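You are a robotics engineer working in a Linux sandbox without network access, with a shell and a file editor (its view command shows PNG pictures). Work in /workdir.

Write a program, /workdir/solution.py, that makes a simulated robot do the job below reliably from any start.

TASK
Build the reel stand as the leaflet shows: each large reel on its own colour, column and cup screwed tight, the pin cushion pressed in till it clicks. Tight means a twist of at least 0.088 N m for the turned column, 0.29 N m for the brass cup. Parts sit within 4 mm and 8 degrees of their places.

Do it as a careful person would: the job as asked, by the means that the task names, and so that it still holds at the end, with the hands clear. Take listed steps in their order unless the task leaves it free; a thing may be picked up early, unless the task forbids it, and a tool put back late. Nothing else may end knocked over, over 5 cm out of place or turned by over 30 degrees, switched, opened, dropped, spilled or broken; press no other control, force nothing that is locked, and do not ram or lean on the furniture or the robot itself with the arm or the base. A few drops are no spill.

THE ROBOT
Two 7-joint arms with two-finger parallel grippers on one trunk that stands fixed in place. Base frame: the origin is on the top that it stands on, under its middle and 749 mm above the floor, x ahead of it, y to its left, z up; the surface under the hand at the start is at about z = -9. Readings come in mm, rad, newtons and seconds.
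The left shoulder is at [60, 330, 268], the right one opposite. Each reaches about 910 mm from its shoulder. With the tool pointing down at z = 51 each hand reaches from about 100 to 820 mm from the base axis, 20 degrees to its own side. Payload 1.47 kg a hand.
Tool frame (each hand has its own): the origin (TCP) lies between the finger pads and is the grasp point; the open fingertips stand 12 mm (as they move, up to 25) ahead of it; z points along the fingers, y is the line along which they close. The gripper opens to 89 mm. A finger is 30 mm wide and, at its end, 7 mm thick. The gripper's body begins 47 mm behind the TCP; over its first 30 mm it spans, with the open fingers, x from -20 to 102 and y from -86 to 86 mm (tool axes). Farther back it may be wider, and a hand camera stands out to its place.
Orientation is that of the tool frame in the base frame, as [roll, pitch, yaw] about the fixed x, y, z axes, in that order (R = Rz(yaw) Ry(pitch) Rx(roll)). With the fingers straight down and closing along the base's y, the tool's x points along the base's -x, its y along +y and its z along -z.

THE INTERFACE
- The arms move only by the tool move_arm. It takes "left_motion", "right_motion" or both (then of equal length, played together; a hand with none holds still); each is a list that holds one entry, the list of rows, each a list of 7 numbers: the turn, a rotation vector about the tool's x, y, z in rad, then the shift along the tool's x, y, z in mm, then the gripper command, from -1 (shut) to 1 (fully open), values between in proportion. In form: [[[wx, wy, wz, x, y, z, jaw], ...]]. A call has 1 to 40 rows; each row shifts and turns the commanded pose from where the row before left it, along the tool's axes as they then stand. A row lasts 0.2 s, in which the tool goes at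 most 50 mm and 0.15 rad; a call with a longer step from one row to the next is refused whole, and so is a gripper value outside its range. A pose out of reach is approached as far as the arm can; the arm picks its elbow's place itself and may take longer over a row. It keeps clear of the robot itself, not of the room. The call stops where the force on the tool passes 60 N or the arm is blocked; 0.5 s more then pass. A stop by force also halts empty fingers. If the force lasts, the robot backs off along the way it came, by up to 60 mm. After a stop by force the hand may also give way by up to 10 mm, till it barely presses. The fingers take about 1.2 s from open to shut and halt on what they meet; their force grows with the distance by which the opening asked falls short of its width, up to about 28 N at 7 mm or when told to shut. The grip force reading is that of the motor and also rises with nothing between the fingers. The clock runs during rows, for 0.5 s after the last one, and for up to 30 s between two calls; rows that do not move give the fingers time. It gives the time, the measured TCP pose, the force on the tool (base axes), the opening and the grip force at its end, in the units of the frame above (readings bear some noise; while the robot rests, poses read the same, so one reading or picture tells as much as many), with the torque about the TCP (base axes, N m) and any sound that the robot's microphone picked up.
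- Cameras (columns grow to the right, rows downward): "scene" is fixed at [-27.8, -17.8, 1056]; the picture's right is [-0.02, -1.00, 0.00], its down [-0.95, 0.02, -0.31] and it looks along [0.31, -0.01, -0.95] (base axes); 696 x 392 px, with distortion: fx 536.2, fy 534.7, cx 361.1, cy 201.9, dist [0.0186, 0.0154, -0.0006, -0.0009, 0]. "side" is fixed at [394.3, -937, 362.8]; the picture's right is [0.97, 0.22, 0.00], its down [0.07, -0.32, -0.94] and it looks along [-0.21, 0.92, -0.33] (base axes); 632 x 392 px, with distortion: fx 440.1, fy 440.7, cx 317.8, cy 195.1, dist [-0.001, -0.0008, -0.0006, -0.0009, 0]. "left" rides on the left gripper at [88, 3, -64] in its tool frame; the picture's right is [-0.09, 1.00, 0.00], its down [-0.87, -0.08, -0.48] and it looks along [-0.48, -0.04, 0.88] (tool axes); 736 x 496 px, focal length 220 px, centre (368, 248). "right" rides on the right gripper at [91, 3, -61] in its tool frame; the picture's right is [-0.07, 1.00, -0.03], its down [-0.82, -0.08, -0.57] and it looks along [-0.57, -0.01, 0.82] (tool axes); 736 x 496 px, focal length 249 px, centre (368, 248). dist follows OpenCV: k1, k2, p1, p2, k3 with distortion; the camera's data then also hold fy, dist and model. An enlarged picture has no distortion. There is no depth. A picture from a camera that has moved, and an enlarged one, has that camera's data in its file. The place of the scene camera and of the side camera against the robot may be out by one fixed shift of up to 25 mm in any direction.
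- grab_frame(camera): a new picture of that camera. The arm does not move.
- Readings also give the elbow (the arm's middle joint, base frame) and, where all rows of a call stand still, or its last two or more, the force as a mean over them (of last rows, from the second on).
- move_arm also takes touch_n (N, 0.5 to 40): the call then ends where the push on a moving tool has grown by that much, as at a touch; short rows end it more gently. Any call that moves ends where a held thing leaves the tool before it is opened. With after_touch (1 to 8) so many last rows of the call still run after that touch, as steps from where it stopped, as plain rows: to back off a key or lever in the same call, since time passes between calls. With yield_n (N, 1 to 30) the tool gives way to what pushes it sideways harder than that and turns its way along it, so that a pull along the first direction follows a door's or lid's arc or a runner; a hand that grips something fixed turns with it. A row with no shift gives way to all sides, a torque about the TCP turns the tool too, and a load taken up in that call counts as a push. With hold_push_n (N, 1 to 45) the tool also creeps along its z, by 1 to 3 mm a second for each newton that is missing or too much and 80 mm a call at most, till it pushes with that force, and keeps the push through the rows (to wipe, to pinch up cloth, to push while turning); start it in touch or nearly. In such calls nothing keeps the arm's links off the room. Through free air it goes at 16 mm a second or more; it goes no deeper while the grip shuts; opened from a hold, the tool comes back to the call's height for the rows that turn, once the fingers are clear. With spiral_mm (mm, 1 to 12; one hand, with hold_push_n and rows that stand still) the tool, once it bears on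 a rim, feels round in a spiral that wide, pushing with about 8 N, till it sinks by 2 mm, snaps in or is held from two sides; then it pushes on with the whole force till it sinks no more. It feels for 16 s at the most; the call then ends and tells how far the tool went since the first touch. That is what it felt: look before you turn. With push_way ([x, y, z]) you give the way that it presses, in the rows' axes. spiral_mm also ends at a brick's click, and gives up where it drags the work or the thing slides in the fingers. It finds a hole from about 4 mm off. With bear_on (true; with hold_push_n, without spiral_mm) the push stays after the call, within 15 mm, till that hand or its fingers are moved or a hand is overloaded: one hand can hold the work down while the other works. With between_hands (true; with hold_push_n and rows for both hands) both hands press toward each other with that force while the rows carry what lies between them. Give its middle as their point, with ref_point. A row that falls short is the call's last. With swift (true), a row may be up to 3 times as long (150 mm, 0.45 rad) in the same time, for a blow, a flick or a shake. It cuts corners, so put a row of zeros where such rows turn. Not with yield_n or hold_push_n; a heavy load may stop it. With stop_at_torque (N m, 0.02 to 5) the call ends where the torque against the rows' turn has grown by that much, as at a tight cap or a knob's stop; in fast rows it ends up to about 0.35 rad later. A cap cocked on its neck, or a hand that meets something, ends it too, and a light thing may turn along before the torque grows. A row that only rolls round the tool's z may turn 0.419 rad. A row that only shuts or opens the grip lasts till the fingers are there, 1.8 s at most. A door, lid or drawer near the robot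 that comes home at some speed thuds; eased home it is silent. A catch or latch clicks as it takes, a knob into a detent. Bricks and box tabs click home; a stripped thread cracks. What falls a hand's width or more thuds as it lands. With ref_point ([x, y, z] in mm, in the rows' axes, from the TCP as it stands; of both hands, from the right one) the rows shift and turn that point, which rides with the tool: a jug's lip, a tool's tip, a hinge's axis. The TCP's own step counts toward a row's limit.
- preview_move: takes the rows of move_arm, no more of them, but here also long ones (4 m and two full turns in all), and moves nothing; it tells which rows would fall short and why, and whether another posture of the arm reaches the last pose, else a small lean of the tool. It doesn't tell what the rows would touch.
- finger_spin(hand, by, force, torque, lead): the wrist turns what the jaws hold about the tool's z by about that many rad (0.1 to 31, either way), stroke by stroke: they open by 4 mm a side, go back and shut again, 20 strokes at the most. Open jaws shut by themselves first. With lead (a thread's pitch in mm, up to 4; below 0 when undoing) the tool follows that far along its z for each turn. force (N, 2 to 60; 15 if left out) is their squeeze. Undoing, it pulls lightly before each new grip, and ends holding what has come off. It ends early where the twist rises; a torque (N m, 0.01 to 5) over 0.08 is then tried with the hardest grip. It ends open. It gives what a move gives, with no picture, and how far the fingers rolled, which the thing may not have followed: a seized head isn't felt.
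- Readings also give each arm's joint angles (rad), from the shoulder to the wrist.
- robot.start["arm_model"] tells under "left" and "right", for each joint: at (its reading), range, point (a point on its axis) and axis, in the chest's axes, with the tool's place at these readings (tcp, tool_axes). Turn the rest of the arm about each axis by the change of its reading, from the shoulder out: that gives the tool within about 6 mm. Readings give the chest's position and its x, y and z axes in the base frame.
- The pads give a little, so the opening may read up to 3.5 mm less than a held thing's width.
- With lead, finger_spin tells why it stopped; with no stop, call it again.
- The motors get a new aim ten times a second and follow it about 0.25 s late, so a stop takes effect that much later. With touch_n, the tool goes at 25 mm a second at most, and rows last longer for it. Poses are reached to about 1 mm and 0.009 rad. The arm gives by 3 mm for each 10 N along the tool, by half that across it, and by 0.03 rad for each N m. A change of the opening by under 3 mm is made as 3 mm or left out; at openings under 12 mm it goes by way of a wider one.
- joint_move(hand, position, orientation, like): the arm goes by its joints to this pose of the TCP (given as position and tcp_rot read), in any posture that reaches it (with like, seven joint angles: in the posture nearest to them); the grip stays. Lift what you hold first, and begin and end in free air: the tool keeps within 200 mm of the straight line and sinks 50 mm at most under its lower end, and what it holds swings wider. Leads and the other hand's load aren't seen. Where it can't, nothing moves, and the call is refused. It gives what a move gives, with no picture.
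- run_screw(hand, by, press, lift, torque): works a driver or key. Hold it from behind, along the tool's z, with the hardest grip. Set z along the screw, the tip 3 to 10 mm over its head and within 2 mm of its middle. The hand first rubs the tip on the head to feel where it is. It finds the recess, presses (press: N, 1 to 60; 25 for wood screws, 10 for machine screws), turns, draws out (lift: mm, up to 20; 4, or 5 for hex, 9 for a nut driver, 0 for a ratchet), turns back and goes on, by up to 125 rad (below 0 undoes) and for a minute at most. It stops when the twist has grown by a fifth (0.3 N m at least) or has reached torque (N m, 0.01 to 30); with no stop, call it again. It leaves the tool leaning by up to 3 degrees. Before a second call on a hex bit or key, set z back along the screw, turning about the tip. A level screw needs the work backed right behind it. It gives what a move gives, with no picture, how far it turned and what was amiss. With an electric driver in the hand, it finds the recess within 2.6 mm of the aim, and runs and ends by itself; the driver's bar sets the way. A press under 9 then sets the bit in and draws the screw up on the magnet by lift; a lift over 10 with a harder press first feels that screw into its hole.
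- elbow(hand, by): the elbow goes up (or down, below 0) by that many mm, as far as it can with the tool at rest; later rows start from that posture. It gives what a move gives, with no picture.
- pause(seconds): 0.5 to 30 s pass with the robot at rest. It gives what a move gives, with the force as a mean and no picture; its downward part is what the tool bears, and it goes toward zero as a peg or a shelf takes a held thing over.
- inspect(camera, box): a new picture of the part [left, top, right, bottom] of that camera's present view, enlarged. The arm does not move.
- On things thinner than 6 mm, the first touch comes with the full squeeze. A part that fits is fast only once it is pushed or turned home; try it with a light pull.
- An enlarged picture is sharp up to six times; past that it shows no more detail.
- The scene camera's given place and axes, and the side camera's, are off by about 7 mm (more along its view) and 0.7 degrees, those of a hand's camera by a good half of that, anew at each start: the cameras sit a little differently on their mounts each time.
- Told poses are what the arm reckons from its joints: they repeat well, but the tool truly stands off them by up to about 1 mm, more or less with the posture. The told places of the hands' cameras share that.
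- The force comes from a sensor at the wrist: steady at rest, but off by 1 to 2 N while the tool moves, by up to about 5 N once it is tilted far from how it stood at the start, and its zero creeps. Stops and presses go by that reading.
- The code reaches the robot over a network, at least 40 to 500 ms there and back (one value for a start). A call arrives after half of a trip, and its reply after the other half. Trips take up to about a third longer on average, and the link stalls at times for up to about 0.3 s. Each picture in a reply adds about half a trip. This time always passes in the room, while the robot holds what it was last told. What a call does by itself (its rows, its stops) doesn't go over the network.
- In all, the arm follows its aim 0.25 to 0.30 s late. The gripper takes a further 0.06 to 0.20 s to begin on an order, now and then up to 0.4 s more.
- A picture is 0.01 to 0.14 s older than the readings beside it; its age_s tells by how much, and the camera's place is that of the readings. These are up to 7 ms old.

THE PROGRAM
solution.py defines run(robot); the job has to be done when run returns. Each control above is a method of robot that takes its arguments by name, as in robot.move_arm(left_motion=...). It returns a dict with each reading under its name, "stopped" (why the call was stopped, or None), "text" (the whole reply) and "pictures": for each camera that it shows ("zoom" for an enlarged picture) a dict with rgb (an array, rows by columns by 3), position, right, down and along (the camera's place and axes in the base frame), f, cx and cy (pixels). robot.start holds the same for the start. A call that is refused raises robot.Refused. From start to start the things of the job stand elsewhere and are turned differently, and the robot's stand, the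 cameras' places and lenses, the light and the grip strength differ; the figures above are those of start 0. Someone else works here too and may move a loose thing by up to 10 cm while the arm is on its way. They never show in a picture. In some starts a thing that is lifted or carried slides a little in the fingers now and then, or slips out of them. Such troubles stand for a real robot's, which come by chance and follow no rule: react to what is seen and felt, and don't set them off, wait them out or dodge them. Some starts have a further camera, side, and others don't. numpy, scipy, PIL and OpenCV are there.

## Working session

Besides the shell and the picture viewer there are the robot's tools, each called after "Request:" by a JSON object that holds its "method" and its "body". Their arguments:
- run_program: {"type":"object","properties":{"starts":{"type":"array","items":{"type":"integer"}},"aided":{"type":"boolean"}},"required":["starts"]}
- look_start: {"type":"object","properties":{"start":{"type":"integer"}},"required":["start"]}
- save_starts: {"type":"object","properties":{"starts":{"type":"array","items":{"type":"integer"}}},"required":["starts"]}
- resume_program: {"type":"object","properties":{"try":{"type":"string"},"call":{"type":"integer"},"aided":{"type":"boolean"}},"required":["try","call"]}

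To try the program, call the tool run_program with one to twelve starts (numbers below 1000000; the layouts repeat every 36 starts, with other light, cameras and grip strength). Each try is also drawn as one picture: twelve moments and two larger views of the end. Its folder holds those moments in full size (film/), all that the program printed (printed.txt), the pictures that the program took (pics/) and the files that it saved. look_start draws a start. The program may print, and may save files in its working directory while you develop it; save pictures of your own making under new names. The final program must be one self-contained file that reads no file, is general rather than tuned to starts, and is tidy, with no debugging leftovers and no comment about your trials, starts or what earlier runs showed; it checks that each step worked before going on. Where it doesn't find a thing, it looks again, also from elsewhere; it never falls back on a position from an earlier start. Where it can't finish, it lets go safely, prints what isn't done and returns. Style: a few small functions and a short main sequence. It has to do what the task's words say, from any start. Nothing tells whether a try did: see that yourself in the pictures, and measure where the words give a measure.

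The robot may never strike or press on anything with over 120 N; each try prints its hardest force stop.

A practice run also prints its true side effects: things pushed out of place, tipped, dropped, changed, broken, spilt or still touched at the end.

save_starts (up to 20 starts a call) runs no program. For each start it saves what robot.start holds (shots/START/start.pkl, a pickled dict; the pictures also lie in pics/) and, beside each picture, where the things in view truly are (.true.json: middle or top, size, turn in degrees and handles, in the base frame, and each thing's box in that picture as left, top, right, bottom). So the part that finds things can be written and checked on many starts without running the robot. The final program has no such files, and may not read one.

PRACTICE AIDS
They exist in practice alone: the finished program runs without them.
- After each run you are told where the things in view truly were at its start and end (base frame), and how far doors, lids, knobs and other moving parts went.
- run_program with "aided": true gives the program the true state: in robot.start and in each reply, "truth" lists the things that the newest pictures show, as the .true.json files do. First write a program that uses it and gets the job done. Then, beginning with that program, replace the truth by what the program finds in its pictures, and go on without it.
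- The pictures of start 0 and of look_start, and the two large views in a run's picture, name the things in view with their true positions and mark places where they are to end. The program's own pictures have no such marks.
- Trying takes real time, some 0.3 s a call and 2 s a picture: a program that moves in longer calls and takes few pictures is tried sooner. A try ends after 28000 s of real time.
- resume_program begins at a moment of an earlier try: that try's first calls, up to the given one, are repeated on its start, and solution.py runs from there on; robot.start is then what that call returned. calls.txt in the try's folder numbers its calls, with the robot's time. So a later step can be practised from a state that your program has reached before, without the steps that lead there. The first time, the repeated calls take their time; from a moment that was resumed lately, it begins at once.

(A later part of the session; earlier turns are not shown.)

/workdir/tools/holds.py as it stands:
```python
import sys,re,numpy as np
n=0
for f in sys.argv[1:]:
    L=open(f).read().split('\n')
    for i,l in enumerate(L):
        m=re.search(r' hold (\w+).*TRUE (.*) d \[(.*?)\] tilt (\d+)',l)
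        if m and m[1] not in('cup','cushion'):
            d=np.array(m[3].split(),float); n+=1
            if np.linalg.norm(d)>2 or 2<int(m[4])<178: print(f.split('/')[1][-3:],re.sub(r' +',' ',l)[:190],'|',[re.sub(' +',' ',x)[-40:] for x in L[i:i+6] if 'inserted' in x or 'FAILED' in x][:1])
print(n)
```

```bash
cd /workdir; cat src/a_head.py src/b_shapes.py src/e_bench.py
```

```text
"""Builds the reel stand with two arms, guided by the hand cameras and the wrist sensors.

Lengths are in mm, angles in rad; a pose is a 4 x 4 matrix in the base frame.
"""
from contextlib import suppress
from copy import copy
from dataclasses import dataclass, replace
from itertools import product, takewhile

import cv2
import numpy as np
from numpy import pi
from numpy.linalg import inv, norm
from scipy.optimize import least_squares, linear_sum_assignment
from scipy.spatial.distance import cdist
from scipy.spatial.transform import Rotation


class Failed(Exception):
    """A step did not work out."""


class OutOfReach(Failed):
    """A move cannot be made; nothing has been disturbed."""


# ---------------------------------------------------------------- poses

def shift(x=0.0, y=0.0, z=0.0):
    pose = np.eye(4)
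    pose[:3, 3] = x, y, z
    return pose


def turn(x=0.0, y=0.0, z=0.0):
    pose = np.eye(4)
    pose[:3, :3] = Rotation.from_rotvec([x, y, z]).as_matrix()
    return pose


def nudge(six):
    return shift(*six[:3]) @ turn(*six[3:])


def pivoted(pose, pivot, change):
    return pivot @ change @ inv(pivot) @ pose


def pointing(at, heading, tilt=0.0):
    """The tool pointing down, with its camera looking along the heading; a tilt raises the camera."""
    return shift(*at) @ turn(z=heading) @ turn(y=pi + tilt)


def place(pose):
    return pose[:3, 3]


def rotvec(pose):
    return Rotation.from_matrix(pose[:3, :3]).as_rotvec()


def apply(pose, points):
    return np.asarray(points) @ pose[:3, :3].T + place(pose)


def unit(vectors):
    return vectors / (norm(vectors, axis=-1, keepdims=True) + 1e-9)


def wrap(angle):
    return (angle + pi) % (2 * pi) - pi


def bearing(vector):
    return np.arctan2(vector[1], vector[0])


def around(count, span=2 * pi):
    return np.arange(count) * span / count


def circle(count, radius=1.0):
    angles = around(count)
    return radius * np.c_[np.cos(angles), np.sin(angles), 0 * angles]


def box(xs, ys, zs, step):
    return np.array(list(product(*(np.linspace(a, b, int((b - a) / step) + 2) for a, b in (xs, ys, zs)))))


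# ---------------------------------------------------------------- shapes

@dataclass
class Shape:
    """Turned bodies, further visible edges, and discs (x, y, z, radius) that fill the volume."""
    bodies: tuple = ()
    edges: tuple = ()
    discs: tuple = ()

    def __add__(self, other):
        return Shape(self.bodies + other.bodies, self.edges + other.edges, self.discs + other.discs)

    def moved(self, to=(0, 0, 0), scale=1.0):
        return Shape(tuple((at * scale + to, profile * scale) for at, profile in self.bodies),
                     tuple(edge * scale + to for edge in self.edges),
                     tuple(np.multiply(disc, scale) + [*to, 0] for disc in self.discs))

    def posts(self, pose):
        """Upright cylinders (x, y, top, radius) that cover the shape at this pose."""
        discs = np.array(self.discs, float)
        posts = np.c_[apply(pose, discs[:, :3]), discs[:, 3]]
        posts[:, 2] += discs[:, 3] * norm(pose[:2, 2])
        return posts

    def rims(self, margin=0):
        return np.vstack([circle(12, radius + margin) + [x, y, z] for x, y, z, radius in self.discs])


def subdivide(corners, step=4):
    corners = np.array(corners, float)
    runs = [np.linspace(a, b, int(norm(b - a) / step) + 1, endpoint=False)
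            for a, b in zip(corners, corners[1:])]
    return np.vstack(runs + [corners[-1]])


def turned(*profile):
    """A body of revolution, given as (radius, height) from the foot up."""
    closed = np.vstack([(0, profile[0][1]), subdivide(profile), (0, profile[-1][1])])
    return Shape(bodies=((np.zeros(3), closed),), discs=tuple((0, 0, z, r) for r, z in subdivide(profile, 10)))


def line(*corners):
    points = subdivide(corners)
    return Shape(edges=(np.stack([points[:-1], points[1:]], 1),))


def rings(height, *radii):
    return sum((line(*(circle(48, r) + [0, 0, height])[np.arange(-1, 48)]) for r in radii), Shape())


def copies(shape, places):
    return sum((shape.moved(at) for at in places), Shape())


def surface(profile):
    return profile[:, :1, None] * circle(48) + profile[:, 1:, None] * [0, 0, 1]


def silhouette(profile, eye):
    """The edges of a turned body's mesh that lie between faces toward and away from the eye."""
    mesh = surface(profile)
    beside = np.roll(mesh, 1, 1)
    facing = (np.cross(mesh[1:] - beside[:-1], beside[1:] - mesh[:-1]) * (eye - mesh[1:])).sum(-1) > 0
    along = np.stack([mesh[:-1], mesh[1:]], 2)[facing != np.roll(facing, -1, 1)]
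    across = np.stack([mesh, beside], 2)[1:-1][facing[1:] != facing[:-1]]
    return np.vstack([along, across])


def hidden(shape, points, eye):
    """Tests each line of sight where it crosses a body's sections, and where it comes nearest to its axis."""
    rays, covered = unit(eye - points), np.zeros(len(points), bool)
    for at, profile in shape.bodies:
        starts, (radii, heights) = points - at, profile.T
        lengths = (heights - starts[:, 2:]) / (rays[:, 2:] + 1e-9)
        crossings = starts[:, None, :2] + lengths[..., None] * rays[:, None, :2]
        covered |= ((lengths > 0.7) & (norm(crossings, axis=2) < radii - 0.25)).any(1)
        nearest = -(starts * rays)[:, :2].sum(1) / (1 + 1e-9 - rays[:, 2] ** 2)
        x, y, z = (starts + np.maximum(nearest, 1)[:, None] * rays).T
        covered |= np.hypot(x, y) < np.interp(z, heights, radii, 0, 0) - 0.25
    return covered


def outline(shape, pose, eye, count):
    """Points and tangents, spread over the edges of the shape that are seen from the eye."""
    eye = apply(inv(pose), eye)
    edges = np.vstack([*shape.edges, *(silhouette(profile, eye - at) + at for at, profile in shape.bodies)])
    edges = edges[~hidden(shape, edges.mean(1), eye)]
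    lengths = np.cumsum(np.minimum(norm(edges[:, 1] - edges[:, 0], axis=1), 4))
    edges = apply(pose, edges[np.searchsorted(lengths, around(count, lengths[-1]))])
    return edges.mean(1), unit(edges[:, 1] - edges[:, 0])


def reel(radius, height, label, bore):
    thread = 0.95 * radius
    return (turned((radius, 0), (radius, 3.5), (thread, 3.5), (thread, height - 3.5),
                   (radius, height - 3.5), (radius, height))
            + rings(0, radius, label, bore) + rings(3.5, thread)
            + rings(height, radius, label, bore) + rings(height - 3.5, thread))


SPOTS = circle(5, 60) + [0, 0, 18]
HOLES = circle(4, 44) + [0, 0, 15]
SLOTS = np.array([[x, 0, 5] for x in (-54, -18, 18, 54)])
BASE = (turned((90, 0), (90, 16), (88, 18))
        + copies(rings(0.3, 22.5) + turned((3.5, 0), (3.5, 34), (2.4, 36)), SPOTS))
COLUMN = (turned((15, 0), (15, 16), (11.5, 25), (12.3, 46), (11.8, 54), (10.3, 63), (15, 68), (15, 72),
                 (3.8, 72), (3.8, 108), (2.5, 110)) + rings(0, 15, 4) + rings(72, 15))
LARGE = reel(17, 44, 14.45, 5.9)
SMALL = reel(12.5, 30, 10.6, 5.55)
TIER = (turned((61, 0), (61, 13.5), (59.5, 15), (14, 15), (14, 27), (13, 28)) + rings(28, 4.35)
        + copies(rings(0, 3.7, 6.8), HOLES))
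CUP = turned((11, 0), (11, 2), (8.8, 10), (11, 19), (22, 19), (22, 30)) + rings(30, 22, 13.3) + rings(0, 11, 4)
PIN = turned((2.5, 0), (3.4, 2.4), (3.4, 41.6), (2.5, 44)) + rings(0, 2.5) + rings(44, 2.5)
CUSHION = (turned((12.5, 0), (12.5, 8), (19, 9), (21.5, 14), (21.3, 20.5), (18, 26), (13, 29), (5, 30))
           + rings(0, 12.5))
BLOCK = (copies(turned((20, 0), (20, 20)), [(x, 0, 0) for x in range(-50, 51, 10)])
         + Shape(discs=tuple((x, y, 20, 8) for x in (-64, 64) for y in (-14, 14))))
FULL_BLOCK = (line((-70, -20, 20), (70, -20, 20), (70, 20, 20), (-70, 20, 20), (-70, -20, 20))
              + copies(turned((3.4, 15), (3.4, 41.6), (2.5, 44)), SLOTS))
LEAFLET = (line((100, -208, 173), (0, -208, 2), (0, 208, 2), (100, 208, 173))
           + line((47, -200, 82), (47, 200, 82)) + line((4, 0, 9), (47, 0, 82))
           + copies(line((47, 0, 82), (100, 0, 173)), [(0, y, 0) for y in (-100, 0, 100)])
           + Shape(discs=tuple((x, y, 2, 22) for x in range(20, 171, 30) for y in range(-189, 190, 27))))
ROBOT_FEET = (turned((57, 0), (57, 55), (38, 60), (38, 150))
              + copies(turned((64, 0), (64, 12), (50, 25), (50, 330)) + Shape(discs=((0, 0, 330, 70),))
                       + Shape(discs=tuple((x, y, 0, 20) for x in range(-60, 61, 20) for y in (-45, 0, 45))),
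                       [(60, 330, 0), (60, -330, 0)]))



# ---------------------------------------------------------------- the bench

@dataclass(eq=False)
class Thing:
    name: str
    shape: Shape
    host: str = None  # what it goes on
    seat: tuple = (0, 0, 0)  # where its foot belongs on the stand
    waist: float = 0  # the height on it down to which the fingers go
    depth: float = 0  # how far it sinks onto its host
    proud: float = 0  # how much of that is left for screwing or pressing
    tilts: tuple = (0,)  # the ways it can come to rest
    pose: np.ndarray = None
    lay: np.ndarray = None  # its pose before it was lifted
    marks: Shape = None  # what to look for, where that is not its shape

    @property
    def looks(self):
        return self.marks or self.shape

    @property
    def proof(self):
        """The share of its outline that a close look has to show; a pin's few edges are easily matched by chance."""
        return 0.77 if self.name == "pin" else 0.55

    @property
    def height(self):
        return self.shape.rims()[:, 2].max()

    def width(self, low, high):
        profile = subdivide(self.shape.bodies[0][1], 1)
        return 2 * profile[(profile[:, 1] > low) & (profile[:, 1] < high), 0].max()

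    @property
    def middle(self):
        return self.middle_at(self.pose)

    def middle_at(self, pose):
        return apply(pose, [0, 0, self.height / 2])


DECKS = {"base": 18, "tier": 105, "block": 20}  # the heights of flat tops


def parts_list():
    """The parts in the leaflet's order."""
    rows = [("column", COLUMN, "base", [(0, 0, 18)], (57, 13, 4), (pi / 2, 0)),
            ("large reel", LARGE, "base", SPOTS, (20, 36, 0), (0, pi / 2)),
            ("tier", TIER, "base", [(0, 0, 90)], (17.5, 38, 0), (0, 0.2, 0.4)),
            ("cup", CUP, "tier", [(0, 0, 118)], (15, 10, 4), (0, 1.05, pi / 2, pi)),
            ("pin", PIN, "tier", HOLES + [0, 0, 78], (22, 12, 0), (0, pi / 2)),
            ("small reel", SMALL, "tier", HOLES + [0, 0, 90], (14, 32, 0), (0, pi / 2)),
            ("cushion", CUSHION, "cup", [(0, 0, 140)], (11, 8, 1.5), (0, 0.95, pi / 2, pi))]
    return [Thing(name, shape, host, seat, *sizes, tilts)
            for name, shape, host, seats, sizes, tilts in rows for seat in seats]


class Bench:
    """The arms, and what is known of the things in front of them."""

    def __init__(self, robot):
        self.link = Link(robot)
        self.arms = [Arm(self.link, name) for name in ("left", "right")]
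        self.base, self.block = Thing("base", BASE), Thing("block", BLOCK)
        self.leaflet, self.feet = Thing("leaflet", LEAFLET), Thing("robot", ROBOT_FEET, pose=np.eye(4))
        self.scale, self.built, self.loose = 1.0, [self.base], parts_list()
        self.sized, self.surveys, self.first_views = False, 0, []
        self.misses, self.tried = [], []  # for the part at hand: where it was not to be had, and poses already tried

    @property
    def table(self):
        return self.base.pose[2, 3]

    @property
    def deck(self):
        return [thing for thing in self.built if thing.name in DECKS][-1]

    def crown(self, deck):
        """The shape of a deck with what stands on it below the next one, in the base's frame."""
        above = takewhile(lambda thing: thing.name not in DECKS, self.built[self.built.index(deck) + 1:])
        return sum((thing.shape.moved(thing.seat) for thing in (deck, *above)), Shape())

    def resize(self):
        """Gives the things the size that the base was found to have."""
        for thing in (self.base, self.block, *self.loose):
            thing.shape, thing.seat = thing.shape.moved(scale=self.scale), np.multiply(thing.seat, self.scale)
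            thing.waist, thing.depth = thing.waist * self.scale, thing.depth * self.scale
        self.block.marks, self.sized = FULL_BLOCK.moved(scale=self.scale), True

    def things(self, skip=()):
        return [thing for thing in (self.feet, self.leaflet, self.block, *self.built, *self.loose)
                if thing.pose is not None and thing not in skip]

    def other(self, arm):
        return self.arms[arm is self.arms[0]]

    def host(self, part):
        return next(thing for thing in self.built if thing.name == part.host)

    def seat(self, part):
        return self.base.pose @ shift(*part.seat)

    def in_place(self, part, pose, slack):
        """Whether a part at this pose is on its seat; the tier must also have a hole over the red spot."""
        error = inv(self.seat(part)) @ pose
        return norm(place(error)) < slack and (part.name != "tier" or abs(wrap(4 * bearing(error[:, 0]))) < 0.3)

    def set_stand(self, thing, pose):
        """Puts the stand where one of its parts was seen."""
        for each in self.built:
            each.pose = pose @ shift(*np.subtract(each.seat, thing.seat))

    def tick_off(self):
        """Counts the next part as built. Pins show how the tier is turned once its holes are covered."""
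        part = self.loose.pop(0)
        self.built.append(part)
        part.pose, host = self.seat(part), self.host(part)
        if part.name == "pin":
            host.marks = host.looks + part.shape.moved(part.seat - host.seat)

    def missed(self, point):
        return sum(norm(point - miss) < 12 for miss in self.misses)

    def screens(self, point, but):
        return [(thing.shape, thing.pose) for thing in self.things([but]) if norm(thing.middle - point) < 120]

    def posts(self, skip=()):
        return np.vstack([thing.shape.posts(thing.pose) for thing in self.things(skip)])

    def clearance(self, points, skip=()):
        """Each point's distance from the nearest thing or from the wall behind the leaflet, up to 80 mm."""
        room, posts = np.full(len(points), 80.0), self.posts(skip)
        outside = posts[:, :3] - np.clip(posts[:, :3], points.min(0), points.max(0) + [0, 0, np.inf])
        for x, y, top, radius in posts[norm(outside, axis=1) < posts[:, 3] + 80]:
            aside = np.hypot(points[:, 0] - x, points[:, 1] - y) - radius
            room = np.minimum(room, np.maximum(aside, points[:, 2] - top))
        if self.leaflet.pose is not None:
            x, y, z = apply(inv(self.leaflet.pose), points).T
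            sheet = np.max([0.5 * z - 0.87 * x - 4, abs(y) - 215, z - 290], 0)
            wall = 195 - 0.1 * abs(y) - x
            room = np.min([room, sheet, wall], 0)
        return room


# ---------------------------------------------------------------- getting about

ROOM = 450  # how far aside the arms may go freely; beyond that there may be a wall


def stations(start, end):
    """Joint angles on a way that changes the posture only over the table, and not with the shoulder tucked in."""
    def ahead(joints):
        swivel = 0.25 if joints[2] < -0.2 - abs(joints[1]) else joints[2]
        return np.r_[np.clip(joints[0] + joints[2], -0.12, 1.15) - swivel, joints[1], swivel, joints[3:]]

    first, last = ahead(start), ahead(end)
    return [start, *np.linspace(first, last, int(abs((last - first)[[0, 2]].sum())) + 2), end]


def headroom(bench, arm, start, end, goal):
    """How near the hand and its load come to anything, up to 20 mm, on a way to the goal by two raised poses."""
    now = arm.read("joint angles")
    ends = [arm.solve(start) if start[2, 3] > arm.pose[2, 3] else now, arm.solve(end), arm.solve(goal)]
    if any(joints is None for joints in ends):
        return -np.inf
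    way = subdivide(stations(*ends[:2]), 0.15)
    spreads = [abs(arm.limbs(joints)[:, 1]).max() + 55 for joints in (now, ends[2], *way)]
    if max(spreads) > max(ROOM, *spreads[:2]) + 20:
        return -np.inf
    hand = arm.hull(arm.read("opening"))
    if arm.load:
        hand = np.vstack([hand, apply(arm.hold, arm.load.shape.rims())])
    return min(20, *(bench.clearance(apply(arm.chain(joints)[0], hand), [arm.load]).min() for joints in way))


def glide(bench, arm, goal):
    """Takes the hand to a pose by the lowest way that is clear."""
    best = (0, None, None)
    for floor in (0, 160, 200, 240, 300, 400):
        ends = [shift(z=max(0, floor - pose[2, 3])) @ pose for pose in (arm.pose, goal)]
        best = max(best, (headroom(bench, arm, *ends, goal), *ends), key=lambda way: way[0])
        if best[0] >= 20:
            break
    room, start, end = best
    if room <= 0:
        raise OutOfReach("the hand has no clear way")
    if start[2, 3] > arm.pose[2, 3] + 1:
        arm.move(start)
    for joints in stations(arm.read("joint angles"), arm.solve(end)):
        if abs(joints - arm.read("joint angles")).max() > 0.05:
            arm.swing(joints)
    arm.move(goal)


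def park(bench, arm):
    home = arm.chain(arm.rest)[0]
    if norm(place(arm.pose) - place(home)) > 10:
        glide(bench, arm, home)
        arm.swing(arm.rest)


def travel(bench, arm, goal):
    park(bench, bench.other(arm))
    glide(bench, arm, goal)


def hover(bench, options, what):
    """Brings a hand over the easiest (effort, arm, pose, ...) that the robot can do. Gives that choice."""
    for cost, arm, tool, *more in sorted(options, key=lambda option: option[0]):
        if cost < np.inf:
            with suppress(OutOfReach):
                travel(bench, arm, HOVER @ tool)
                arm.preview(tool)
                bench.tried.append(tool)
                return arm, tool, *more
    raise OutOfReach(f"no hand can get at {what}")


def effort(bench, arm, tool, gap, part=None):
    """How awkward a pose is for an arm: infinite where it is out of reach or would hit something."""
    hand = apply(tool, arm.hull(gap))
    if hand[:, 2].min() < bench.table + 0.3 or tool[2, 2] > -0.5:
        return np.inf
    room = bench.clearance(hand, [part]).min()
    if room < 0.5 or (joints := arm.solve(tool)) is None or (raised := arm.solve(HOVER @ tool)) is None:
        return np.inf
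    other = bench.other(arm)
    limbs, parked = np.vstack([arm.limbs(raised), arm.limbs(joints)]), other.limbs(other.rest)
    apart = min(cdist(limbs, parked).min() - 115, cdist(hand, parked).min() - 55)
    spread = max(abs(hand[:, 1]).max(), abs(limbs[:, 1]).max() + 55)
    beyond = max(0, spread - max(abs(tool[1, 3]) + 50, ROOM))
    risky = spread > max(ROOM + 50, arm.side * bench.base.pose[1, 3] + 570)
    if apart < 1 or risky or bench.clearance(limbs[-6:-1], [part]).min() < 45:
        return np.inf
    again = sum(norm(place(old) - place(tool)) < 30 and norm(rotvec(inv(old) @ tool)) < 0.3 for old in bench.tried)
    stretch = max(0, arm.distance(place(tool)) - 560)
    return 5 * again + 12 / room + 60 / apart + 0.1 * joints[6] ** 2 + 0.1 * beyond + 0.06 * stretch
```

```bash
cd /workdir; cat src/d_arm.py src/f_find.py; cat dev/hooks.py dev/drops.py dev/holds.py
```

```text
# ---------------------------------------------------------------- arms

TIP = 24.5  # how far the fingertips stand ahead of the tool point
PLAY = 10  # by how much open fingers are wider than what they take
HOVER = shift(z=70)


class Link:
    """Passes calls on to the robot, and keeps its newest readings and all that it has told."""

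    def __init__(self, robot):
        self.robot, self.readings, self.told = robot, dict(robot.start), []

    def __call__(self, control, **arguments):
        try:
            reply = getattr(self.robot, control)(**arguments)
        except self.robot.Refused as refusal:
            raise OutOfReach(f"{control} was refused: {refusal}") from None
        self.readings.update(reply)
        self.told.append(reply["text"])
        return reply


class Arm:
    def __init__(self, link, name):
        self.link, self.name, self.side = link, name, 1 if name == "left" else -1
        self.model = {key: np.array(value, float) for key, value in link.readings["arm_model"][name].items()}
        self.chest = np.array(link.readings["chest position"])
        self.gap, self.mount = self.read("opening"), np.eye(4)
        self.camera = View(link("grab_frame", camera=name)["pictures"][name], self.mount)
        self.lens = inv(self.pose) @ self.camera.told
        shoulder = (1.8, 0.1, -1.7) if name == "left" else (0, 0, 0)  # with its housing away from the other arm
        self.rest = np.array([*shoulder, 1.1, 0, 2.35, 0])
        self.load = self.hold = None  # the part in the fingers, and its pose in the tool frame

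    def read(self, name):
        return np.array(self.link.readings[f"{self.name}_{name}"], float)

    @property
    def pose(self):
        return nudge([*self.read("position"), *Rotation.from_euler("xyz", self.read("tcp_rot")).as_rotvec()])

    def outward(self, point):
        return bearing(point[:2] - self.model["point"][0, :2])

    def distance(self, points):
        return norm(points[..., :2] - self.model["point"][0, :2], axis=-1)

    def roll_left(self):
        """How far the wrist can still roll on about the tool's z."""
        return 2.8 - self.read("joint angles")[6] * self.model["axis"][6] @ self.model["tool_axes"][2]

    def chain(self, joints):
        """The tool's pose, and a point and the axis of each joint, at these joint angles."""
        model, pose, points, axes = self.model, shift(*self.chest), [], []
        turns = Rotation.from_rotvec(model["axis"] * (joints - model["at"])[:, None]).as_matrix()
        for point, axis, rotation in zip(model["point"], model["axis"], turns):
            points.append(apply(pose, point))
            axes.append(pose[:3, :3] @ axis)
            pose[:3, :3] = pose[:3, :3] @ rotation
            pose[:3, 3] = points[-1] - pose[:3, :3] @ point
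        pose[:3] = np.c_[pose[:3, :3] @ model["tool_axes"].T, apply(pose, model["tcp"])]
        return pose, np.array(points), np.array(axes)

    def converge(self, joints, goal, still):
        """Moves the joint angles, all but one, till the tool is at the goal. Tells whether it got there."""
        for _ in range(25):
            pose, points, axes = self.chain(joints)
            error = np.r_[place(goal) - place(pose), 300 * rotvec(goal @ inv(pose))]
            if norm(error) < 0.3:
                return True
            rates = np.c_[np.cross(axes, place(pose) - points), 300 * axes].T * (np.arange(7) != still)
            step = rates.T @ np.linalg.solve(rates @ rates.T + 25 * np.eye(6), error)
            joints += step / max(1, 2 * abs(step).max())
        return False

    def solve(self, goal):
        """Joint angles for a pose, with the elbow up and every joint off its limits; else None."""
        sense, outward = self.model["axis"][0, 2], self.outward(apply(goal, [0, 0, -200]))
        joints = np.array([sense * outward, 0, 0, 2.2, 0, 0.8, -sense * wrap(bearing(goal[:, 0]) - outward)])
        if not self.converge(joints, goal, 2):
            return None
        swivel = np.clip(joints[0] + 0.25, 0, 1) * np.clip(max(1 - 4 * joints[1], 3 * joints[0] - 3.5), 0, 1)
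        joints[[0, 2]] += -swivel, swivel  # keeps the elbow off a wall at the side, and off the camera's mast
        reached, (low, high) = self.converge(joints, goal, 0), self.model["range"].T
        joints[6] = wrap(joints[6])
        return joints if reached and min(*(joints - low), *(high - joints)) > 0.08 else None

    def limbs(self, joints):
        """Centres of balls, of some 55 mm radius, along the arm from the shoulder to the gripper."""
        pose, points, axes = self.chain(joints)
        housings = [points[joint] + aside * axes[joint] + share * (points[joint + 1] - points[joint])
                    for joint, aside in ((1, -65), (1, 15), (3, -25), (3, 70)) for share in (0, 0.45)]
        return np.vstack([housings, subdivide([*points, apply(pose, [0, 0, -60])], 60)])

    def hull(self, gap):
        """Points on the hand, in the tool frame."""
        half = gap / 2
        finger = np.vstack([box((-15, 15), (half, half + 7), (11, TIP), 7),
                            box((-15, 15), (half, half + 13), (-20, 11), 9),
                            box((-17, 17), (half, half + 20), (-32, -20), 12),
                            box((-17, 17), (0, half + 35), (-47, -32), 16),
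                            box((-25, 25), (0, half + 46), (-130, -47), 18)])
        camera = apply(self.lens, box((-16, 16), (-16, 16), (-32, 2), 12))
        return np.vstack([finger, finger * [1, -1, 1], camera, box((-56, -30), (-17, 17), (-125, -85), 18)])

    def play(self, rows, **options):
        """Runs rows of (turn, shift). Tells whether a touch or twist that was asked for ended them."""
        rows = [[*map(float, row), float(np.clip(self.gap / 44.5 - 1, -1, 1))] for row in rows]
        for first in range(0, len(rows), 40):
            reply = self.link("move_arm", **{f"{self.name}_motion": [rows[first:first + 40]]}, **options)
            stop = reply["stopped"]
            if stop and (not options or "left the tool" in stop):
                raise Failed(stop)
            if stop:
                return True
        return False

    def move(self, goal, step=35.0, **options):
        """Goes straight to a pose, by so many mm a row at most."""
        change = inv(self.pose) @ goal
        spin = rotvec(change)
        count = int(max(norm(place(change)) / step, norm(spin) / 0.13)) + 1
        return self.play([np.r_[spin, apply(turn(*(-spin * row / count)), place(change))] / count
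                          for row in range(count)], **options)

    def preview(self, goal):
        change = inv(self.pose) @ goal
        row = np.r_[rotvec(change), place(change), 0].tolist()
        if "fall short" in self.link("preview_move", **{f"{self.name}_motion": [[row]]})["text"]:
            raise OutOfReach("the arm would fall short")

    def swing(self, joints):
        """Goes to a posture by the joints; close to the other arm, where that is refused, by rows."""
        goal = self.chain(joints)[0]
        angles = Rotation.from_matrix(goal[:3, :3]).as_euler("xyz")
        try:
            stop = self.link("joint_move", hand=self.name, position=place(goal).tolist(),
                             orientation=angles.tolist(), like=joints.tolist())["stopped"]
            if stop:
                raise Failed(stop)
        except OutOfReach:
            for step in subdivide([self.read("joint angles"), joints], 0.4)[1:]:
                self.preview(self.chain(step)[0])
                self.move(self.chain(step)[0])

    def grip(self, gap):
        self.gap = gap
        self.play(np.zeros((1, 6)))

    def press(self, force, rows=6, spin=0.0, **options):
        """Pushes straight down, rolling by `spin` in each row."""
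        return self.play([[0, 0, spin, 0, 0, 0]] * rows, hold_push_n=force,
                         push_way=(-self.pose[2, :3]).tolist(), **options)

    def look(self, shape, pose, margin, past_load=True):
        """An enlarged view of where a shape is expected."""
        self.camera.told = self.pose @ self.lens
        pixels, size = self.camera.project(apply(pose, shape.rims(margin))), self.camera.size
        across, down = np.clip(pixels.real, 0, size.real), np.clip(pixels.imag, 0, size.imag)
        corners = [int(edge) for edge in (across.min(), down.min(), across.max(), down.max())]
        view = View(self.link("inspect", camera=self.name, box=corners)["pictures"]["zoom"], self.mount)
        pads = [(x, side * (self.read("opening") / 2 + 6), 0) for x in (-10, -3, 3, 10) for side in (-1, 1)]
        view.hand.append((copies(turned((6.5, -45), (6.5, TIP)), pads), self.pose))
        if self.load and past_load:
            view.hand.append((self.load.shape, self.pose @ self.hold))
        return view



# ---------------------------------------------------------------- finding things

SIZES = np.arange(0.9, 1.11, 0.02)


def overlook(bench):
    """Pictures of the whole table, from other places each time."""
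    views, (ahead, aside, _) = [], circle(5, 30)[bench.surveys % 5] * (bench.surveys > 0)
    bench.surveys += 1
    for arm in bench.arms:
        arm.grip(89)
        for x, y, tilt, aim in ((330, 345, 0, 160), (400, 345, 0.35, 460), (400, 110, 0.35, 460), (310, 110, 0, 160)):
            travel(bench, arm, pointing((x - abs(ahead), arm.side * (y - abs(aside)), 400), pi, tilt))
            views.append(arm.look(BASE, shift(aim, arm.side * y * 1.2), 115))
    return views


def find_stand(bench, views, scales):
    """Finds the stand by its top deck and what stands on that; its x axis is to point at the red spot."""
    chart, deck = Chart(views, (60, -500), (640, 500), 3 if bench.deck is bench.base else 2), bench.deck
    level = shift(z=-5) if deck.pose is None else shift(z=bench.table) @ turn(z=bearing(deck.pose[:, 0]))
    rests = [level @ turn(z=yaw - pi / 5) for yaw in around(24, 2 * pi / 5)]
    _, pose, scale = search_sizes(chart, bench.crown(deck), rests, scales)
    if deck is bench.base:
        reds = [hue(views, apply(pose, (circle(12, 12) + spot) * scale * bench.scale))[0] for spot in SPOTS]
        reds[0] += 0.3 * bench.sized  # the spot known as the red one may be covered by now
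        pose = pose @ turn(z=around(5)[np.argmax(reds)])
    bench.set_stand(bench.base, pose)
    return scale


def find_leaflet(bench, views):
    chart = Chart(views, (380, -620), (800, 620), 3)
    rests = [shift(z=bench.table) @ turn(z=yaw) for yaw in np.arange(-0.32, 0.33, 0.02)]
    _, pose, scale = search_sizes(chart, LEAFLET, rests, SIZES, abs(chart.cells[..., 1]) < 380)
    bench.leaflet.pose = pose * [scale, scale, scale, 1]


def circle_base(bench, arm):
    """Views of the base from several sides, each with the base's pose as seen from the camera."""
    sightings, shape = [], BASE.moved(scale=bench.scale)
    for spin, distance, tilt in ((0, 400, 0), (-1.1, 280, 0), (-2.2, 140, 0), (-1.3, 170, 0.4), (0, 170, -0.3),
                                 (1.3, 170, 0.4), (2.2, 140, 0)):
        pose = bench.base.pose
        tool = pointing(place(pose), arm.outward(place(pose)) + pi + spin, tilt) @ shift(z=-distance - 5)
        if effort(bench, arm, tool, 89) == np.inf:
            continue
        with suppress(OutOfReach):
            travel(bench, arm, tool)
            view = arm.look(shape, pose, 15)
            pose = sweep(view, shape, pose, pose, (15, 15, 0, 0, 0, 0.06))
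            pose, quality = fit(view, shape, pose, pose, (9, 9, 9, 0.03, 0.03, 0.1), 8)
            if quality < 0.7:
                raise Failed("the base is not where it was seen")
            sightings.append((view, inv(view.pose) @ pose))
            bench.base.pose = shift(*place(pose)[:2], bench.table) @ turn(z=bearing(pose[:, 0]))
    return sightings


def calibrate(bench):
    """Finds how the cameras sit on the hands, along with the base's place and size and how the arms disagree."""
    def misses(x):
        spots, mounts = apply(base(x), SPOTS * x[4]), x[8:].reshape(2, 6)
        rays = [unit(apply(inv(view.told @ nudge(mount)), spots + arm.side * x[5:8]))
                - unit(apply(seen, SPOTS * bench.scale))
                for arm, mount, own in zip(bench.arms, mounts, sightings) for view, seen in own]
        return np.r_[400 * np.ravel(rays), 2 * x[5:8], np.ravel(mounts / np.repeat([4, 0.007], 3))]

    def base(x):
        return bench.base.pose @ shift(*x[:3]) @ turn(z=x[3])

    sightings = [circle_base(bench, arm) for arm in bench.arms]
    best = least_squares(misses, np.r_[np.zeros(4), bench.scale, np.zeros(15)], loss="soft_l1", f_scale=0.5)
    if min(map(len, sightings)) < 3 or np.percentile(abs(best.fun), 85) > 1.5:
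        raise Failed("the views of the base do not agree")
    bench.base.pose, bench.scale = base(best.x), best.x[4]
    for arm, mount in zip(bench.arms, best.x[8:].reshape(2, 6)):
        arm.mount[:] = nudge(mount)


def resting(thing, tilt):
    """Poses of a thing that rests on a level at this tilt, with its middle over the origin."""
    pose = turn(y=tilt) @ shift(z=-thing.height / 2)
    points = apply(pose, thing.shape.rims())
    span = 2 * pi if 0 < tilt < pi else {"tier": pi / 2, "block": pi}.get(thing.name, 0)
    yaws = around(int(span * points[:, 0].max() / 3.5) + 1, span)
    return [shift(z=-points[:, 2].min()) @ turn(z=yaw) @ pose for yaw in yaws]


def settle(views, thing, pose):
    """Fits the height, tilt and spin of a thing that lies propped up on another."""
    for reach, view in product((8, 5, 3), facing(views, thing.middle_at(pose))):
        pose, _ = fit(view, thing.shape, pose, pose, (3, 3, 3, 0.05, 0.05, 0.05), reach)
        pose = sweep(view, thing.shape, pose, pose, (0, 0, 0, 0, 0, pi / 4))
    return pose


def guesses(bench, chart, thing, thorough):
    """Where things of this kind may lie; if thorough, in any way, on any flat top, or already on the seat."""
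    posts, poses = bench.posts(), [bench.seat(thing)] if thorough and thing.lay is not None else []
    if thing.name == "pin" and bench.block.pose is not None:
        poses += [bench.block.pose @ shift(*slot * bench.scale) for slot in SLOTS]
        if not thorough:
            return poses
    decks = [(DECKS[deck.name] * bench.scale, chart.covered(deck.shape.posts(deck.pose)))
             for deck in bench.things() if deck.name in DECKS and thorough]
    for tilt, (height, area) in product(thing.tilts if thorough else thing.tilts[:1], [(0, True), *decks]):
        free = area & ~chart.covered(posts[posts[:, 2] > bench.table + height + 1])
        rests = [shift(z=bench.table + height) @ rest for rest in resting(thing, tilt)]
        if 0 < tilt < 0.6:
            poses += [settle(chart.views, thing, pose) for _, pose in search(chart, thing.looks, rests, free)]
        else:
            poses += [pose for _, pose in search(chart, thing.looks, rests, free, 3 if height else 12)]
    return poses


def rate(bench, views, thing, guess):
    """How well the pictures show a thing near a guessed pose, and the pose as fitted."""
    middle, qualities = thing.middle_at(guess), []
    for view in facing(views, middle):
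        view.screens = bench.screens(middle, thing)
        if not qualities:
            guess = sweep(view, thing.looks, guess, shift(*middle), (3, 3, 0, 0, 0, 0.06))
        pose, quality = fit(view, thing.looks, guess, shift(*middle), (2, 2, 0, 0, 0, 0.05))
        if quality:
            guess = guess if qualities else pose
            qualities.append(quality)
    return np.mean(sorted(qualities)[-2:] or [0]) - 0.2 * bench.missed(middle), guess


def rate_unexpected(bench, views, thing, guess):
    """Marks a sighting down for an odd way or place to lie, and for what was already there at first."""
    quality, pose = rate(bench, views, thing, guess)
    if any(one.name == thing.name and norm((one.middle - thing.middle_at(pose))[:2]) < 18 for one in bench.built):
        return 0, pose
    tilted = abs(pose[2, 2] - np.cos(thing.tilts[0])) > 0.2
    raised = thing.middle_at(pose)[2] > bench.table + thing.height / 2 + 10
    if quality > 0.5:
        quality -= 0.6 * max(0, rate(bench, bench.first_views, thing, pose)[0] - quality / 2)
    return quality - 0.1 - 0.08 * tilted - 0.08 * raised, pose


def find_kind(bench, views, chart, group, likely, thorough):
    """Gives the things of one kind the best of the places that were expected or that the chart suggests."""
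    kind = group[0]
    rated = [rate(bench, views, kind, guess) for guess in likely]
    rated += [rate_unexpected(bench, views, kind, guess) for guess in guesses(bench, chart, kind, thorough)]
    for thing in group:
        quality, pose = max(rated, key=lambda one: one[0], default=(0, None))
        if quality > (0.3 if thorough and thing is kind else 0.4):
            thing.pose = pose
            rated = [one for one in rated if norm(kind.middle_at(one[1]) - thing.middle) > 15]


def find_parts(bench, views):
    """Looks for every loose thing; the striking kinds and the next part claim their places first."""
    chart, sought = Chart(views, (-60, -680), (680, 680), 1.5, bench.first_views), bench.loose[0]
    things = [bench.block, *bench.loose]
    expected = [(one.name, one.pose) for one in things if one.pose is not None and not bench.missed(one.middle)]
    for thing in things:
        thing.pose = None
    for name in dict.fromkeys(("tier", "block", sought.name, "cup", "cushion", "large reel", "small reel", "pin")):
        group, likely = [thing for thing in things if thing.name == name], [p for n, p in expected if n == name]
        if group:
            find_kind(bench, views, chart, group, likely, name == sought.name and bench.first_views)


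def share_out(bench, views):
    """Settles which large reel goes on which spot by colour; of like parts, the easiest goes first."""
    for name in ("large reel", "pin", "small reel"):
        group = [part for part in bench.loose if part.name == name]
        found = [replace(part) for part in group if part.pose is not None]
        found.sort(key=lambda one: (bench.missed(one.middle), one.pose[2, 2] < 0.9,
                                    norm(one.middle - place(bench.seat(group[0])))))
        pairs = zip(group, found)
        if found and name == "large reel":
            ring = circle(12, 10 * bench.scale)
            spots = [hue(views, apply(bench.seat(part), ring)) for part in group]
            reels = [hue(views, one.middle + ring + [0, 0, one.height / 2]) for one in found]
            pairs = [(group[i], found[j]) for i, j in zip(*linear_sum_assignment(cdist(spots, reels) ** 2))]
        for part in group:
            part.pose = None
        for part, one in pairs:
            part.pose = one.pose


def survey(bench):
    """Takes stock of the table; the first time, it also sizes the base and sets the cameras right."""
    views = overlook(bench)
    if not bench.sized:
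        bench.base.pose, bench.scale = None, 1.0
        bench.scale = find_stand(bench, views, SIZES[::2])
        find_leaflet(bench, views)
        calibrate(bench)
        bench.resize()
    find_stand(bench, views, [1.0])
    quality, pose = rate(bench, views, bench.deck, bench.deck.pose)
    bench.set_stand(bench.deck, pose)
    if quality < 0.5:
        raise Failed("the stand is not to be seen")
    find_leaflet(bench, views)
    find_parts(bench, views)
    share_out(bench, views)
    bench.first_views = bench.first_views or views


def locate(bench, arm, thing):
    """A close look at a thing that should be about where it was last seen. Gives its pose."""
    pose, pivot, span = thing.pose, shift(*thing.middle), 10
    view = arm.look(thing.shape, pose, 18)
    view.screens = bench.screens(thing.middle, thing)
    if thing in (bench.base, bench.deck):
        spin = pi / 5 if thing is bench.base else pi / 4
        pose, span = sweep(view, bench.crown(thing).moved(-thing.seat), pose, pivot, (10, 10, 0, 0, 0, spin)), 4
        view.screens = [(shape, pose @ inv(thing.pose) @ at) for shape, at in view.screens]
    pose = sweep(view, thing.looks, pose, pivot, (span, span, 0, 0, 0, span / 80))
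    pose, quality = fit(view, thing.looks, pose, pivot, (2, 2, 0, 0, 0, 0.05))
    if quality < thing.proof:
        raise Failed(f"the {thing.name} is not where it was seen")
    return pose


# ---- development hooks
import pickle, time, traceback, os
np.set_printoptions(precision=1, suppress=True, linewidth=200)
cv2.setNumThreads(1)
_log = open('log.txt', 'w', buffering=1); _S = dict(n=0, v=0, q=0, bench=None, view=None)
def LOG(*a): print(_S['n'], *a, file=_log)
def six(T): return np.r_[place(T), np.degrees(rotvec(T))]
def plain(items): return [((s.bodies, s.edges, s.discs), p) for s, p in items]
def vd(v): return dict(v.__dict__, image=np.float16(v.image), hand=plain(v.hand), screens=plain(v.screens), mount=v.mount.copy(), fields={})
_call = Link.__call__
def call(self, control, **k):
    _S['n'] += 1
    r = _call(self, control, **k)
    if 'heard' in r['text']: LOG('   ', [l for l in r['text'].split('\n') if 'heard' in l])
    if 'short' in r['text']: LOG('   ', [l[:150] for l in r['text'].split('\n') if 'short' in l or 'reach' in l])
    if r['stopped'] or 'hold_push_n' in k:
        h = k.get('hand') or ('left' if 'left_motion' in k else 'right')
        LOG('     ', h[0], 'p', r[h + '_position'], 'j7', r[h + '_joint angles'][6], 'F', r[h + '_force'], 'Tz', r[h + '_ft_torque'][2], 'o', r[h + '_opening'], 'g', r[h + '_finger_force'],
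            ('SPIRAL ' + ' '.join(l.split(':')[-1] for l in r['text'].split('\n') if 'since the first' in l)) if 'spiral_mm' in k else '', (r['stopped'] or '').replace('the force on the tool changed by as much as was asked', 'touch').split('):')[-1].split(';')[0][:40])
    return r
Link.__call__ = call
def TRUE(point, cam='scene'):
    b = _S['bench']
    if 'truth' not in b.link.robot.start: return ''
    _S['n'] += 1
    T = b.link.robot.grab_frame(camera=cam)['truth']
    t = min(T, key=lambda t: norm(t['centre'] - point))
    _S['true'] = t
    return f"TRUE {t['name'][:12]} d {t['centre'] - point} tilt {t['tilt']}"
def wrapf(name, after=None, before=None):
    f = globals()[name]
    def g(*a, **k):
        pre = before(*a) if before else None
        try: r = f(*a, **k)
        except Failed as e:
            LOG('FAILED in', name, e, _S['goal'] if name == 'glide' else 'q %.2f' % _S['q'])
            if name in ('locate', 'check_seated'): keep(name + '_bad')
            raise
        if after: after(r, pre, *a)
        return r
    globals()[name] = g
def keep(tag):
    v, shape, guess, pose = _S['view']
    pickle.dump(dict(view=vd(v), shape=plain([(shape, 0)])[0][0], guess=_S.get('guess'), pose=pose, q=_S['q'], more=_S.get('more')), open(f"v{_S['n']:04d}_{tag}.pkl", 'wb'))
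def a_fit(r, pre, view, shape, guess, *a): _S['q'] = r[1]; _S['view'] = view, shape, guess, r[0]
wrapf('fit', a_fit)
wrapf('sweep', lambda r, pre, v, s, g, *a: _S.update(guess=g))
def a_over(r, pre, b): _S['views'] = r; _S['bench'] = b
wrapf('overlook', a_over)
wrapf('calibrate', lambda r, pre, b: LOG('calibrated', 's %.1f' % (180 * b.scale), six(b.base.pose), 'mount', *[six(arm.mount) for arm in b.arms], 'res', np.percentile(10 * abs(_S['ls'].fun[:-15]), [90, 100]), 'views', (len(_S['ls'].fun) - 15) / 15))
def a_survey(r, pre, b):
    LOG('survey base', six(b.base.pose)[[0, 1, 5]], '; '.join(f'{t.name[:5]} ' + ('None' if t.pose is None else str(t.middle.round().astype(int)) + ('' if t.pose[2, 2] > .99 else 'T%d' % np.degrees(np.arccos(t.pose[2, 2].clip(-1, 1))))) for t in [b.block] + b.loose), 'cpu %.0f' % time.process_time())
    pickle.dump(dict(views=[vd(v) for v in _S['views']], base=b.base.pose, scale=b.scale, leaflet=b.leaflet.pose, built=len(b.built), before=pre, misses=b.misses, found=[t.pose for t in [b.block] + b.loose]), open(f'sv{b.surveys}.pkl', 'wb'))
wrapf('survey', a_survey, lambda b: [t.pose for t in [b.block] + b.loose])
def a_locate(r, pre, b, arm, t):
    LOG('   locate', t.name, arm.name[0], 'q %.2f' % _S['q'], 'at', place(r), 'moved', apply(r, [0, 0, t.height / 2])[:2] - t.middle[:2], '%.1f' % six(r @ inv(t.pose))[5]); keep('locate')
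wrapf('locate', a_locate)
def a_hold(r, pre, b, arm):
    seen = inv(arm.pose) @ _S['view'][3]; high = (arm.pose @ pre)[2, 3] - b.seat(arm.load)[2, 3] > 55
    LOG('   HOLD' if high else '   LOW', arm.load.name, 'q %.2f' % _S['q'], 'foot', place(seen) - place(pre), 'tilt', six(seen @ inv(pre))[3:], TRUE(apply(arm.pose @ seen, [0, 0, arm.load.height / 2]), arm.name))
    _S['more'] = dict(tool=arm.pose, true=_S.get('true'), name=arm.load.name); keep('hold' if high else 'low')
wrapf('seen_hold', a_hold, lambda b, arm: arm.hold.copy())
def a_hover(r, pre, b, options, what):
    o = sorted(options, key=lambda o: o[0]); k = [x[2] is r[1] for x in o].index(True)
    LOG('  hover', what, r[0].name, place(r[1]), 'tilt %.2f' % np.arccos(-r[1][2, 2].clip(-1, 1)), 'rank', k, 'cost %.1f' % o[k][0], 'of', sum(x[0] < np.inf for x in o), r[3:])
wrapf('hover', a_hover)
wrapf('take', lambda r, pre, arm, goal, w: LOG('   took', arm.read('opening'), 'of %.1f' % w, 'off', place(inv(goal) @ arm.pose)))
wrapf('insert', lambda r, pre, b, arm: LOG('   inserted', place(pre.pose) - place(b.seat(pre))), lambda b, arm: arm.load)
def a_seated(r, pre, b, arm, p):
    LOG('   seated', p.name, 'q %.2f' % _S['q'], six(inv(b.seat(p)) @ _S['view'][3])[[0, 1, 2, 5]], TRUE(apply(b.seat(p), [0, 0, p.height / 2]), arm.name)); keep('seated')
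wrapf('check_seated', a_seated)
wrapf('stroke', lambda r, pre, *a: LOG('   stroke twist', r))
wrapf('add_part', None, lambda b, p: LOG('PART', p.name, 't', b.link.readings['time'], 'cpu %.0f' % time.process_time()))
for _n in ('set_down', 'make_room', 'hand_over', 'clear_hands', 'press_home', 'screw'): wrapf(_n, lambda r, pre, *a, n=_n: LOG('  done', n))
wrapf('look_at_stand', None, lambda b, arm, p: arm.load and LOG('   hold', p.name, TRUE(p.middle_at(arm.pose @ arm.hold), arm.name), 'x', arm.pose[:3, 0]))
wrapf('linear_sum_assignment', lambda r, pre, c: LOG('   hues', (10 * c[r] ** .5), 'next', 10 * np.sort(c, 1)[:, 1:2].ravel() ** .5))
wrapf('glide', None, lambda b, a, g: _S.update(goal=f'{a.name} {place(g)} {g[:3, 2]}')); wrapf('least_squares', lambda r, *a: _S.update(ls=r))

import fcntl
_fp = find_parts
def find_parts(*a):
    try: f = open('/tmp/lock%d' % (os.getpid() % 2), 'a'); fcntl.flock(f, fcntl.LOCK_EX)
    except OSError: f = None
    return _fp(*a)
def a_yaws(r, pre, b, p):
    if 'truth' in b.link.robot.start and p.name in ('column', 'tier', 'cup', 'cushion'):
        _S['n'] += 1
        LOG('   YAWS', [(t['name'][:5], t['centre'], t['yaw']) for t in b.link.robot.grab_frame(camera=min(b.arms, key=lambda a: a.pose[2, 3]).name)['truth'] if 'tier' in t['name'] or 'base' in t['name'] or 'column' in t['name']])
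wrapf('add_part', a_yaws)

# ---- practice only: let go of some parts on the way, to exercise the recovery
_swing = Arm.swing; _dropped = set()
def swing(self, joints):
    b = _S['bench']
    if self.load and self.load.name not in _dropped:
        rng = _S.setdefault('rng', np.random.default_rng(int(abs(b.base.pose[0, 3]) * 1000)))
        if rng.random() < {'column': .06, 'tier': .15, 'cup': .2, 'cushion': .4, 'large reel': .06, 'pin': .2, 'small reel': .15}[self.load.name]:
            _dropped.add(self.load.name); now = self.read('joint angles')
            _swing(self, now + rng.uniform(.05, .7) * (joints - now)); LOG('DROP', self.load.name, place(self.pose))
            self.grip(self.read('opening') + 12); self.grip(0); raise Failed('dropped for practice')
    _swing(self, joints)
Arm.swing = swing

wrapf('look_at_stand', None, lambda b, arm, p: arm.load and p.name in ('pin', 'column', 'cushion') and seen_hold(b, arm))
```

```bash
cd /workdir; ls runs | tail -12; ls runs/051_start322 | grep sv; grep -n "DROP\|survey\|heard\|FAILED" runs/051_start322/log.txt | cut -c1-220 | tail -40
```

```text
047_start302
048_start302
049_start302
050_start302
051_start288
051_start289
051_start290
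051_start312
051_start317
051_start318
051_start322
051_start323
sv1.pkl
sv10.pkl
sv11.pkl
sv12.pkl
sv2.pkl
sv3.pkl
sv4.pkl
sv5.pkl
sv6.pkl
sv7.pkl
sv8.pkl
sv9.pkl
296:633 FAILED in glide dropped for practice left [318.9 116.8 215.6] [-0.  0. -1.]
297:633 FAILED in hover dropped for practice q 0.95
298:633 FAILED in insert dropped for practice q 0.95
300:670 survey base [319.2 163.2 177.8] block [377 -71  10]; pin [374 -89  27]; pin [ 369 -128   27]; pin [ 134 -187    3]T89; small [366 323  15]; small [519 393  15]; small [ 328 -208   15]; small [ 162 -218   15]; cus
334:742 FAILED in hover no hand can get at the pin q 0.96
336:745 FAILED in glide the arm would fall short left [ 134.1 -187.4   94.5] [-0.  0. -1.]
392:891 FAILED in glide the arm would fall short left [ 161.8 -218.5  108.3] [-0.  0. -1.]
397:903 DROP small reel [ 275.8 -184.9  116.8]
398:905 FAILED in glide dropped for practice left [315.5 211.1 219.5] [ 0.  0. -1.]
399:905 FAILED in hover dropped for practice q 0.90
400:905 FAILED in insert dropped for practice q 0.90
402:943 survey base [ 319.4  162.9 -177. ] block [377 -71  10]; small [ 276 -185   15]; cushi [533 243  15] cpu 303
425:998 DROP cushion [422.7 186.8 233.9]
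426:999     ['heard: thud']
427:1000 FAILED in glide dropped for practice left [320.3 163.9 252.9] [ 0.  0. -1.]
428:1000 FAILED in hover dropped for practice q 0.86
429:1000 FAILED in insert dropped for practice q 0.86
431:1036 survey base [319.4 162.9 178. ] block [377 -71  10]; cushi [323 159 163] cpu 370
439:1059 FAILED in press_home the cushion does not click q 0.91
441:1096 survey base [320.1 163.  178.1] block [376 -71  10]; cushi [322 161 163] cpu 429
449:1114 FAILED in press_home the cushion does not click q 0.92
451:1152 survey base [320.1 163.2 177.8] block [377 -71  10]; cushi [463 179  15] cpu 486
459:1176 FAILED in locate the cushion is not where it was seen q 0.52
461:1213 survey base [320.  163.2 178.1] block [376 -71  10]; cushi [255 147  41]T89 cpu 549
468:1226 FAILED in hover no hand can get at the cushion q 0.89
469:1226 FAILED in hover no hand can get at the cushion q 0.89
471:1264 survey base [320.  163.3 178. ] block [377 -72  10]; cushi [393 153  34] cpu 607
478:1282 FAILED in hover no hand can get at the cushion q 0.85
479:1282 FAILED in hover no hand can get at the cushion q 0.85
481:1319 survey base [319.9 162.9 177.9] block [376 -72  10]; cushi [259 136  38]T54 cpu 674
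489:1332 FAILED in hover no hand can get at the cushion q 0.89
490:1332 FAILED in hover no hand can get at the cushion q 0.89
492:1372 survey base [320.2 163.3 178.1] block [376 -71  10]; cushi [322 161 163] cpu 743
494:1380 FAILED in locate the cup is not where it was seen q 0.43
495:1380 FAILED in look_at_stand the cup is not where it was seen q 0.43
496:1380 FAILED in look_at_stand the cup is not where it was seen q 0.43
498:1416 survey base [320.2 163.3 177.9] block [376 -71  10]; cushi [ 548 -433   15] cpu 799
506:1443 FAILED in locate the cushion is not where it was seen q 0.40
507:1443 FAILED in add_part the cushion could not be fitted q 0.40
508:1443 FAILED in add_part the cushion could not be fitted q 0.40
```

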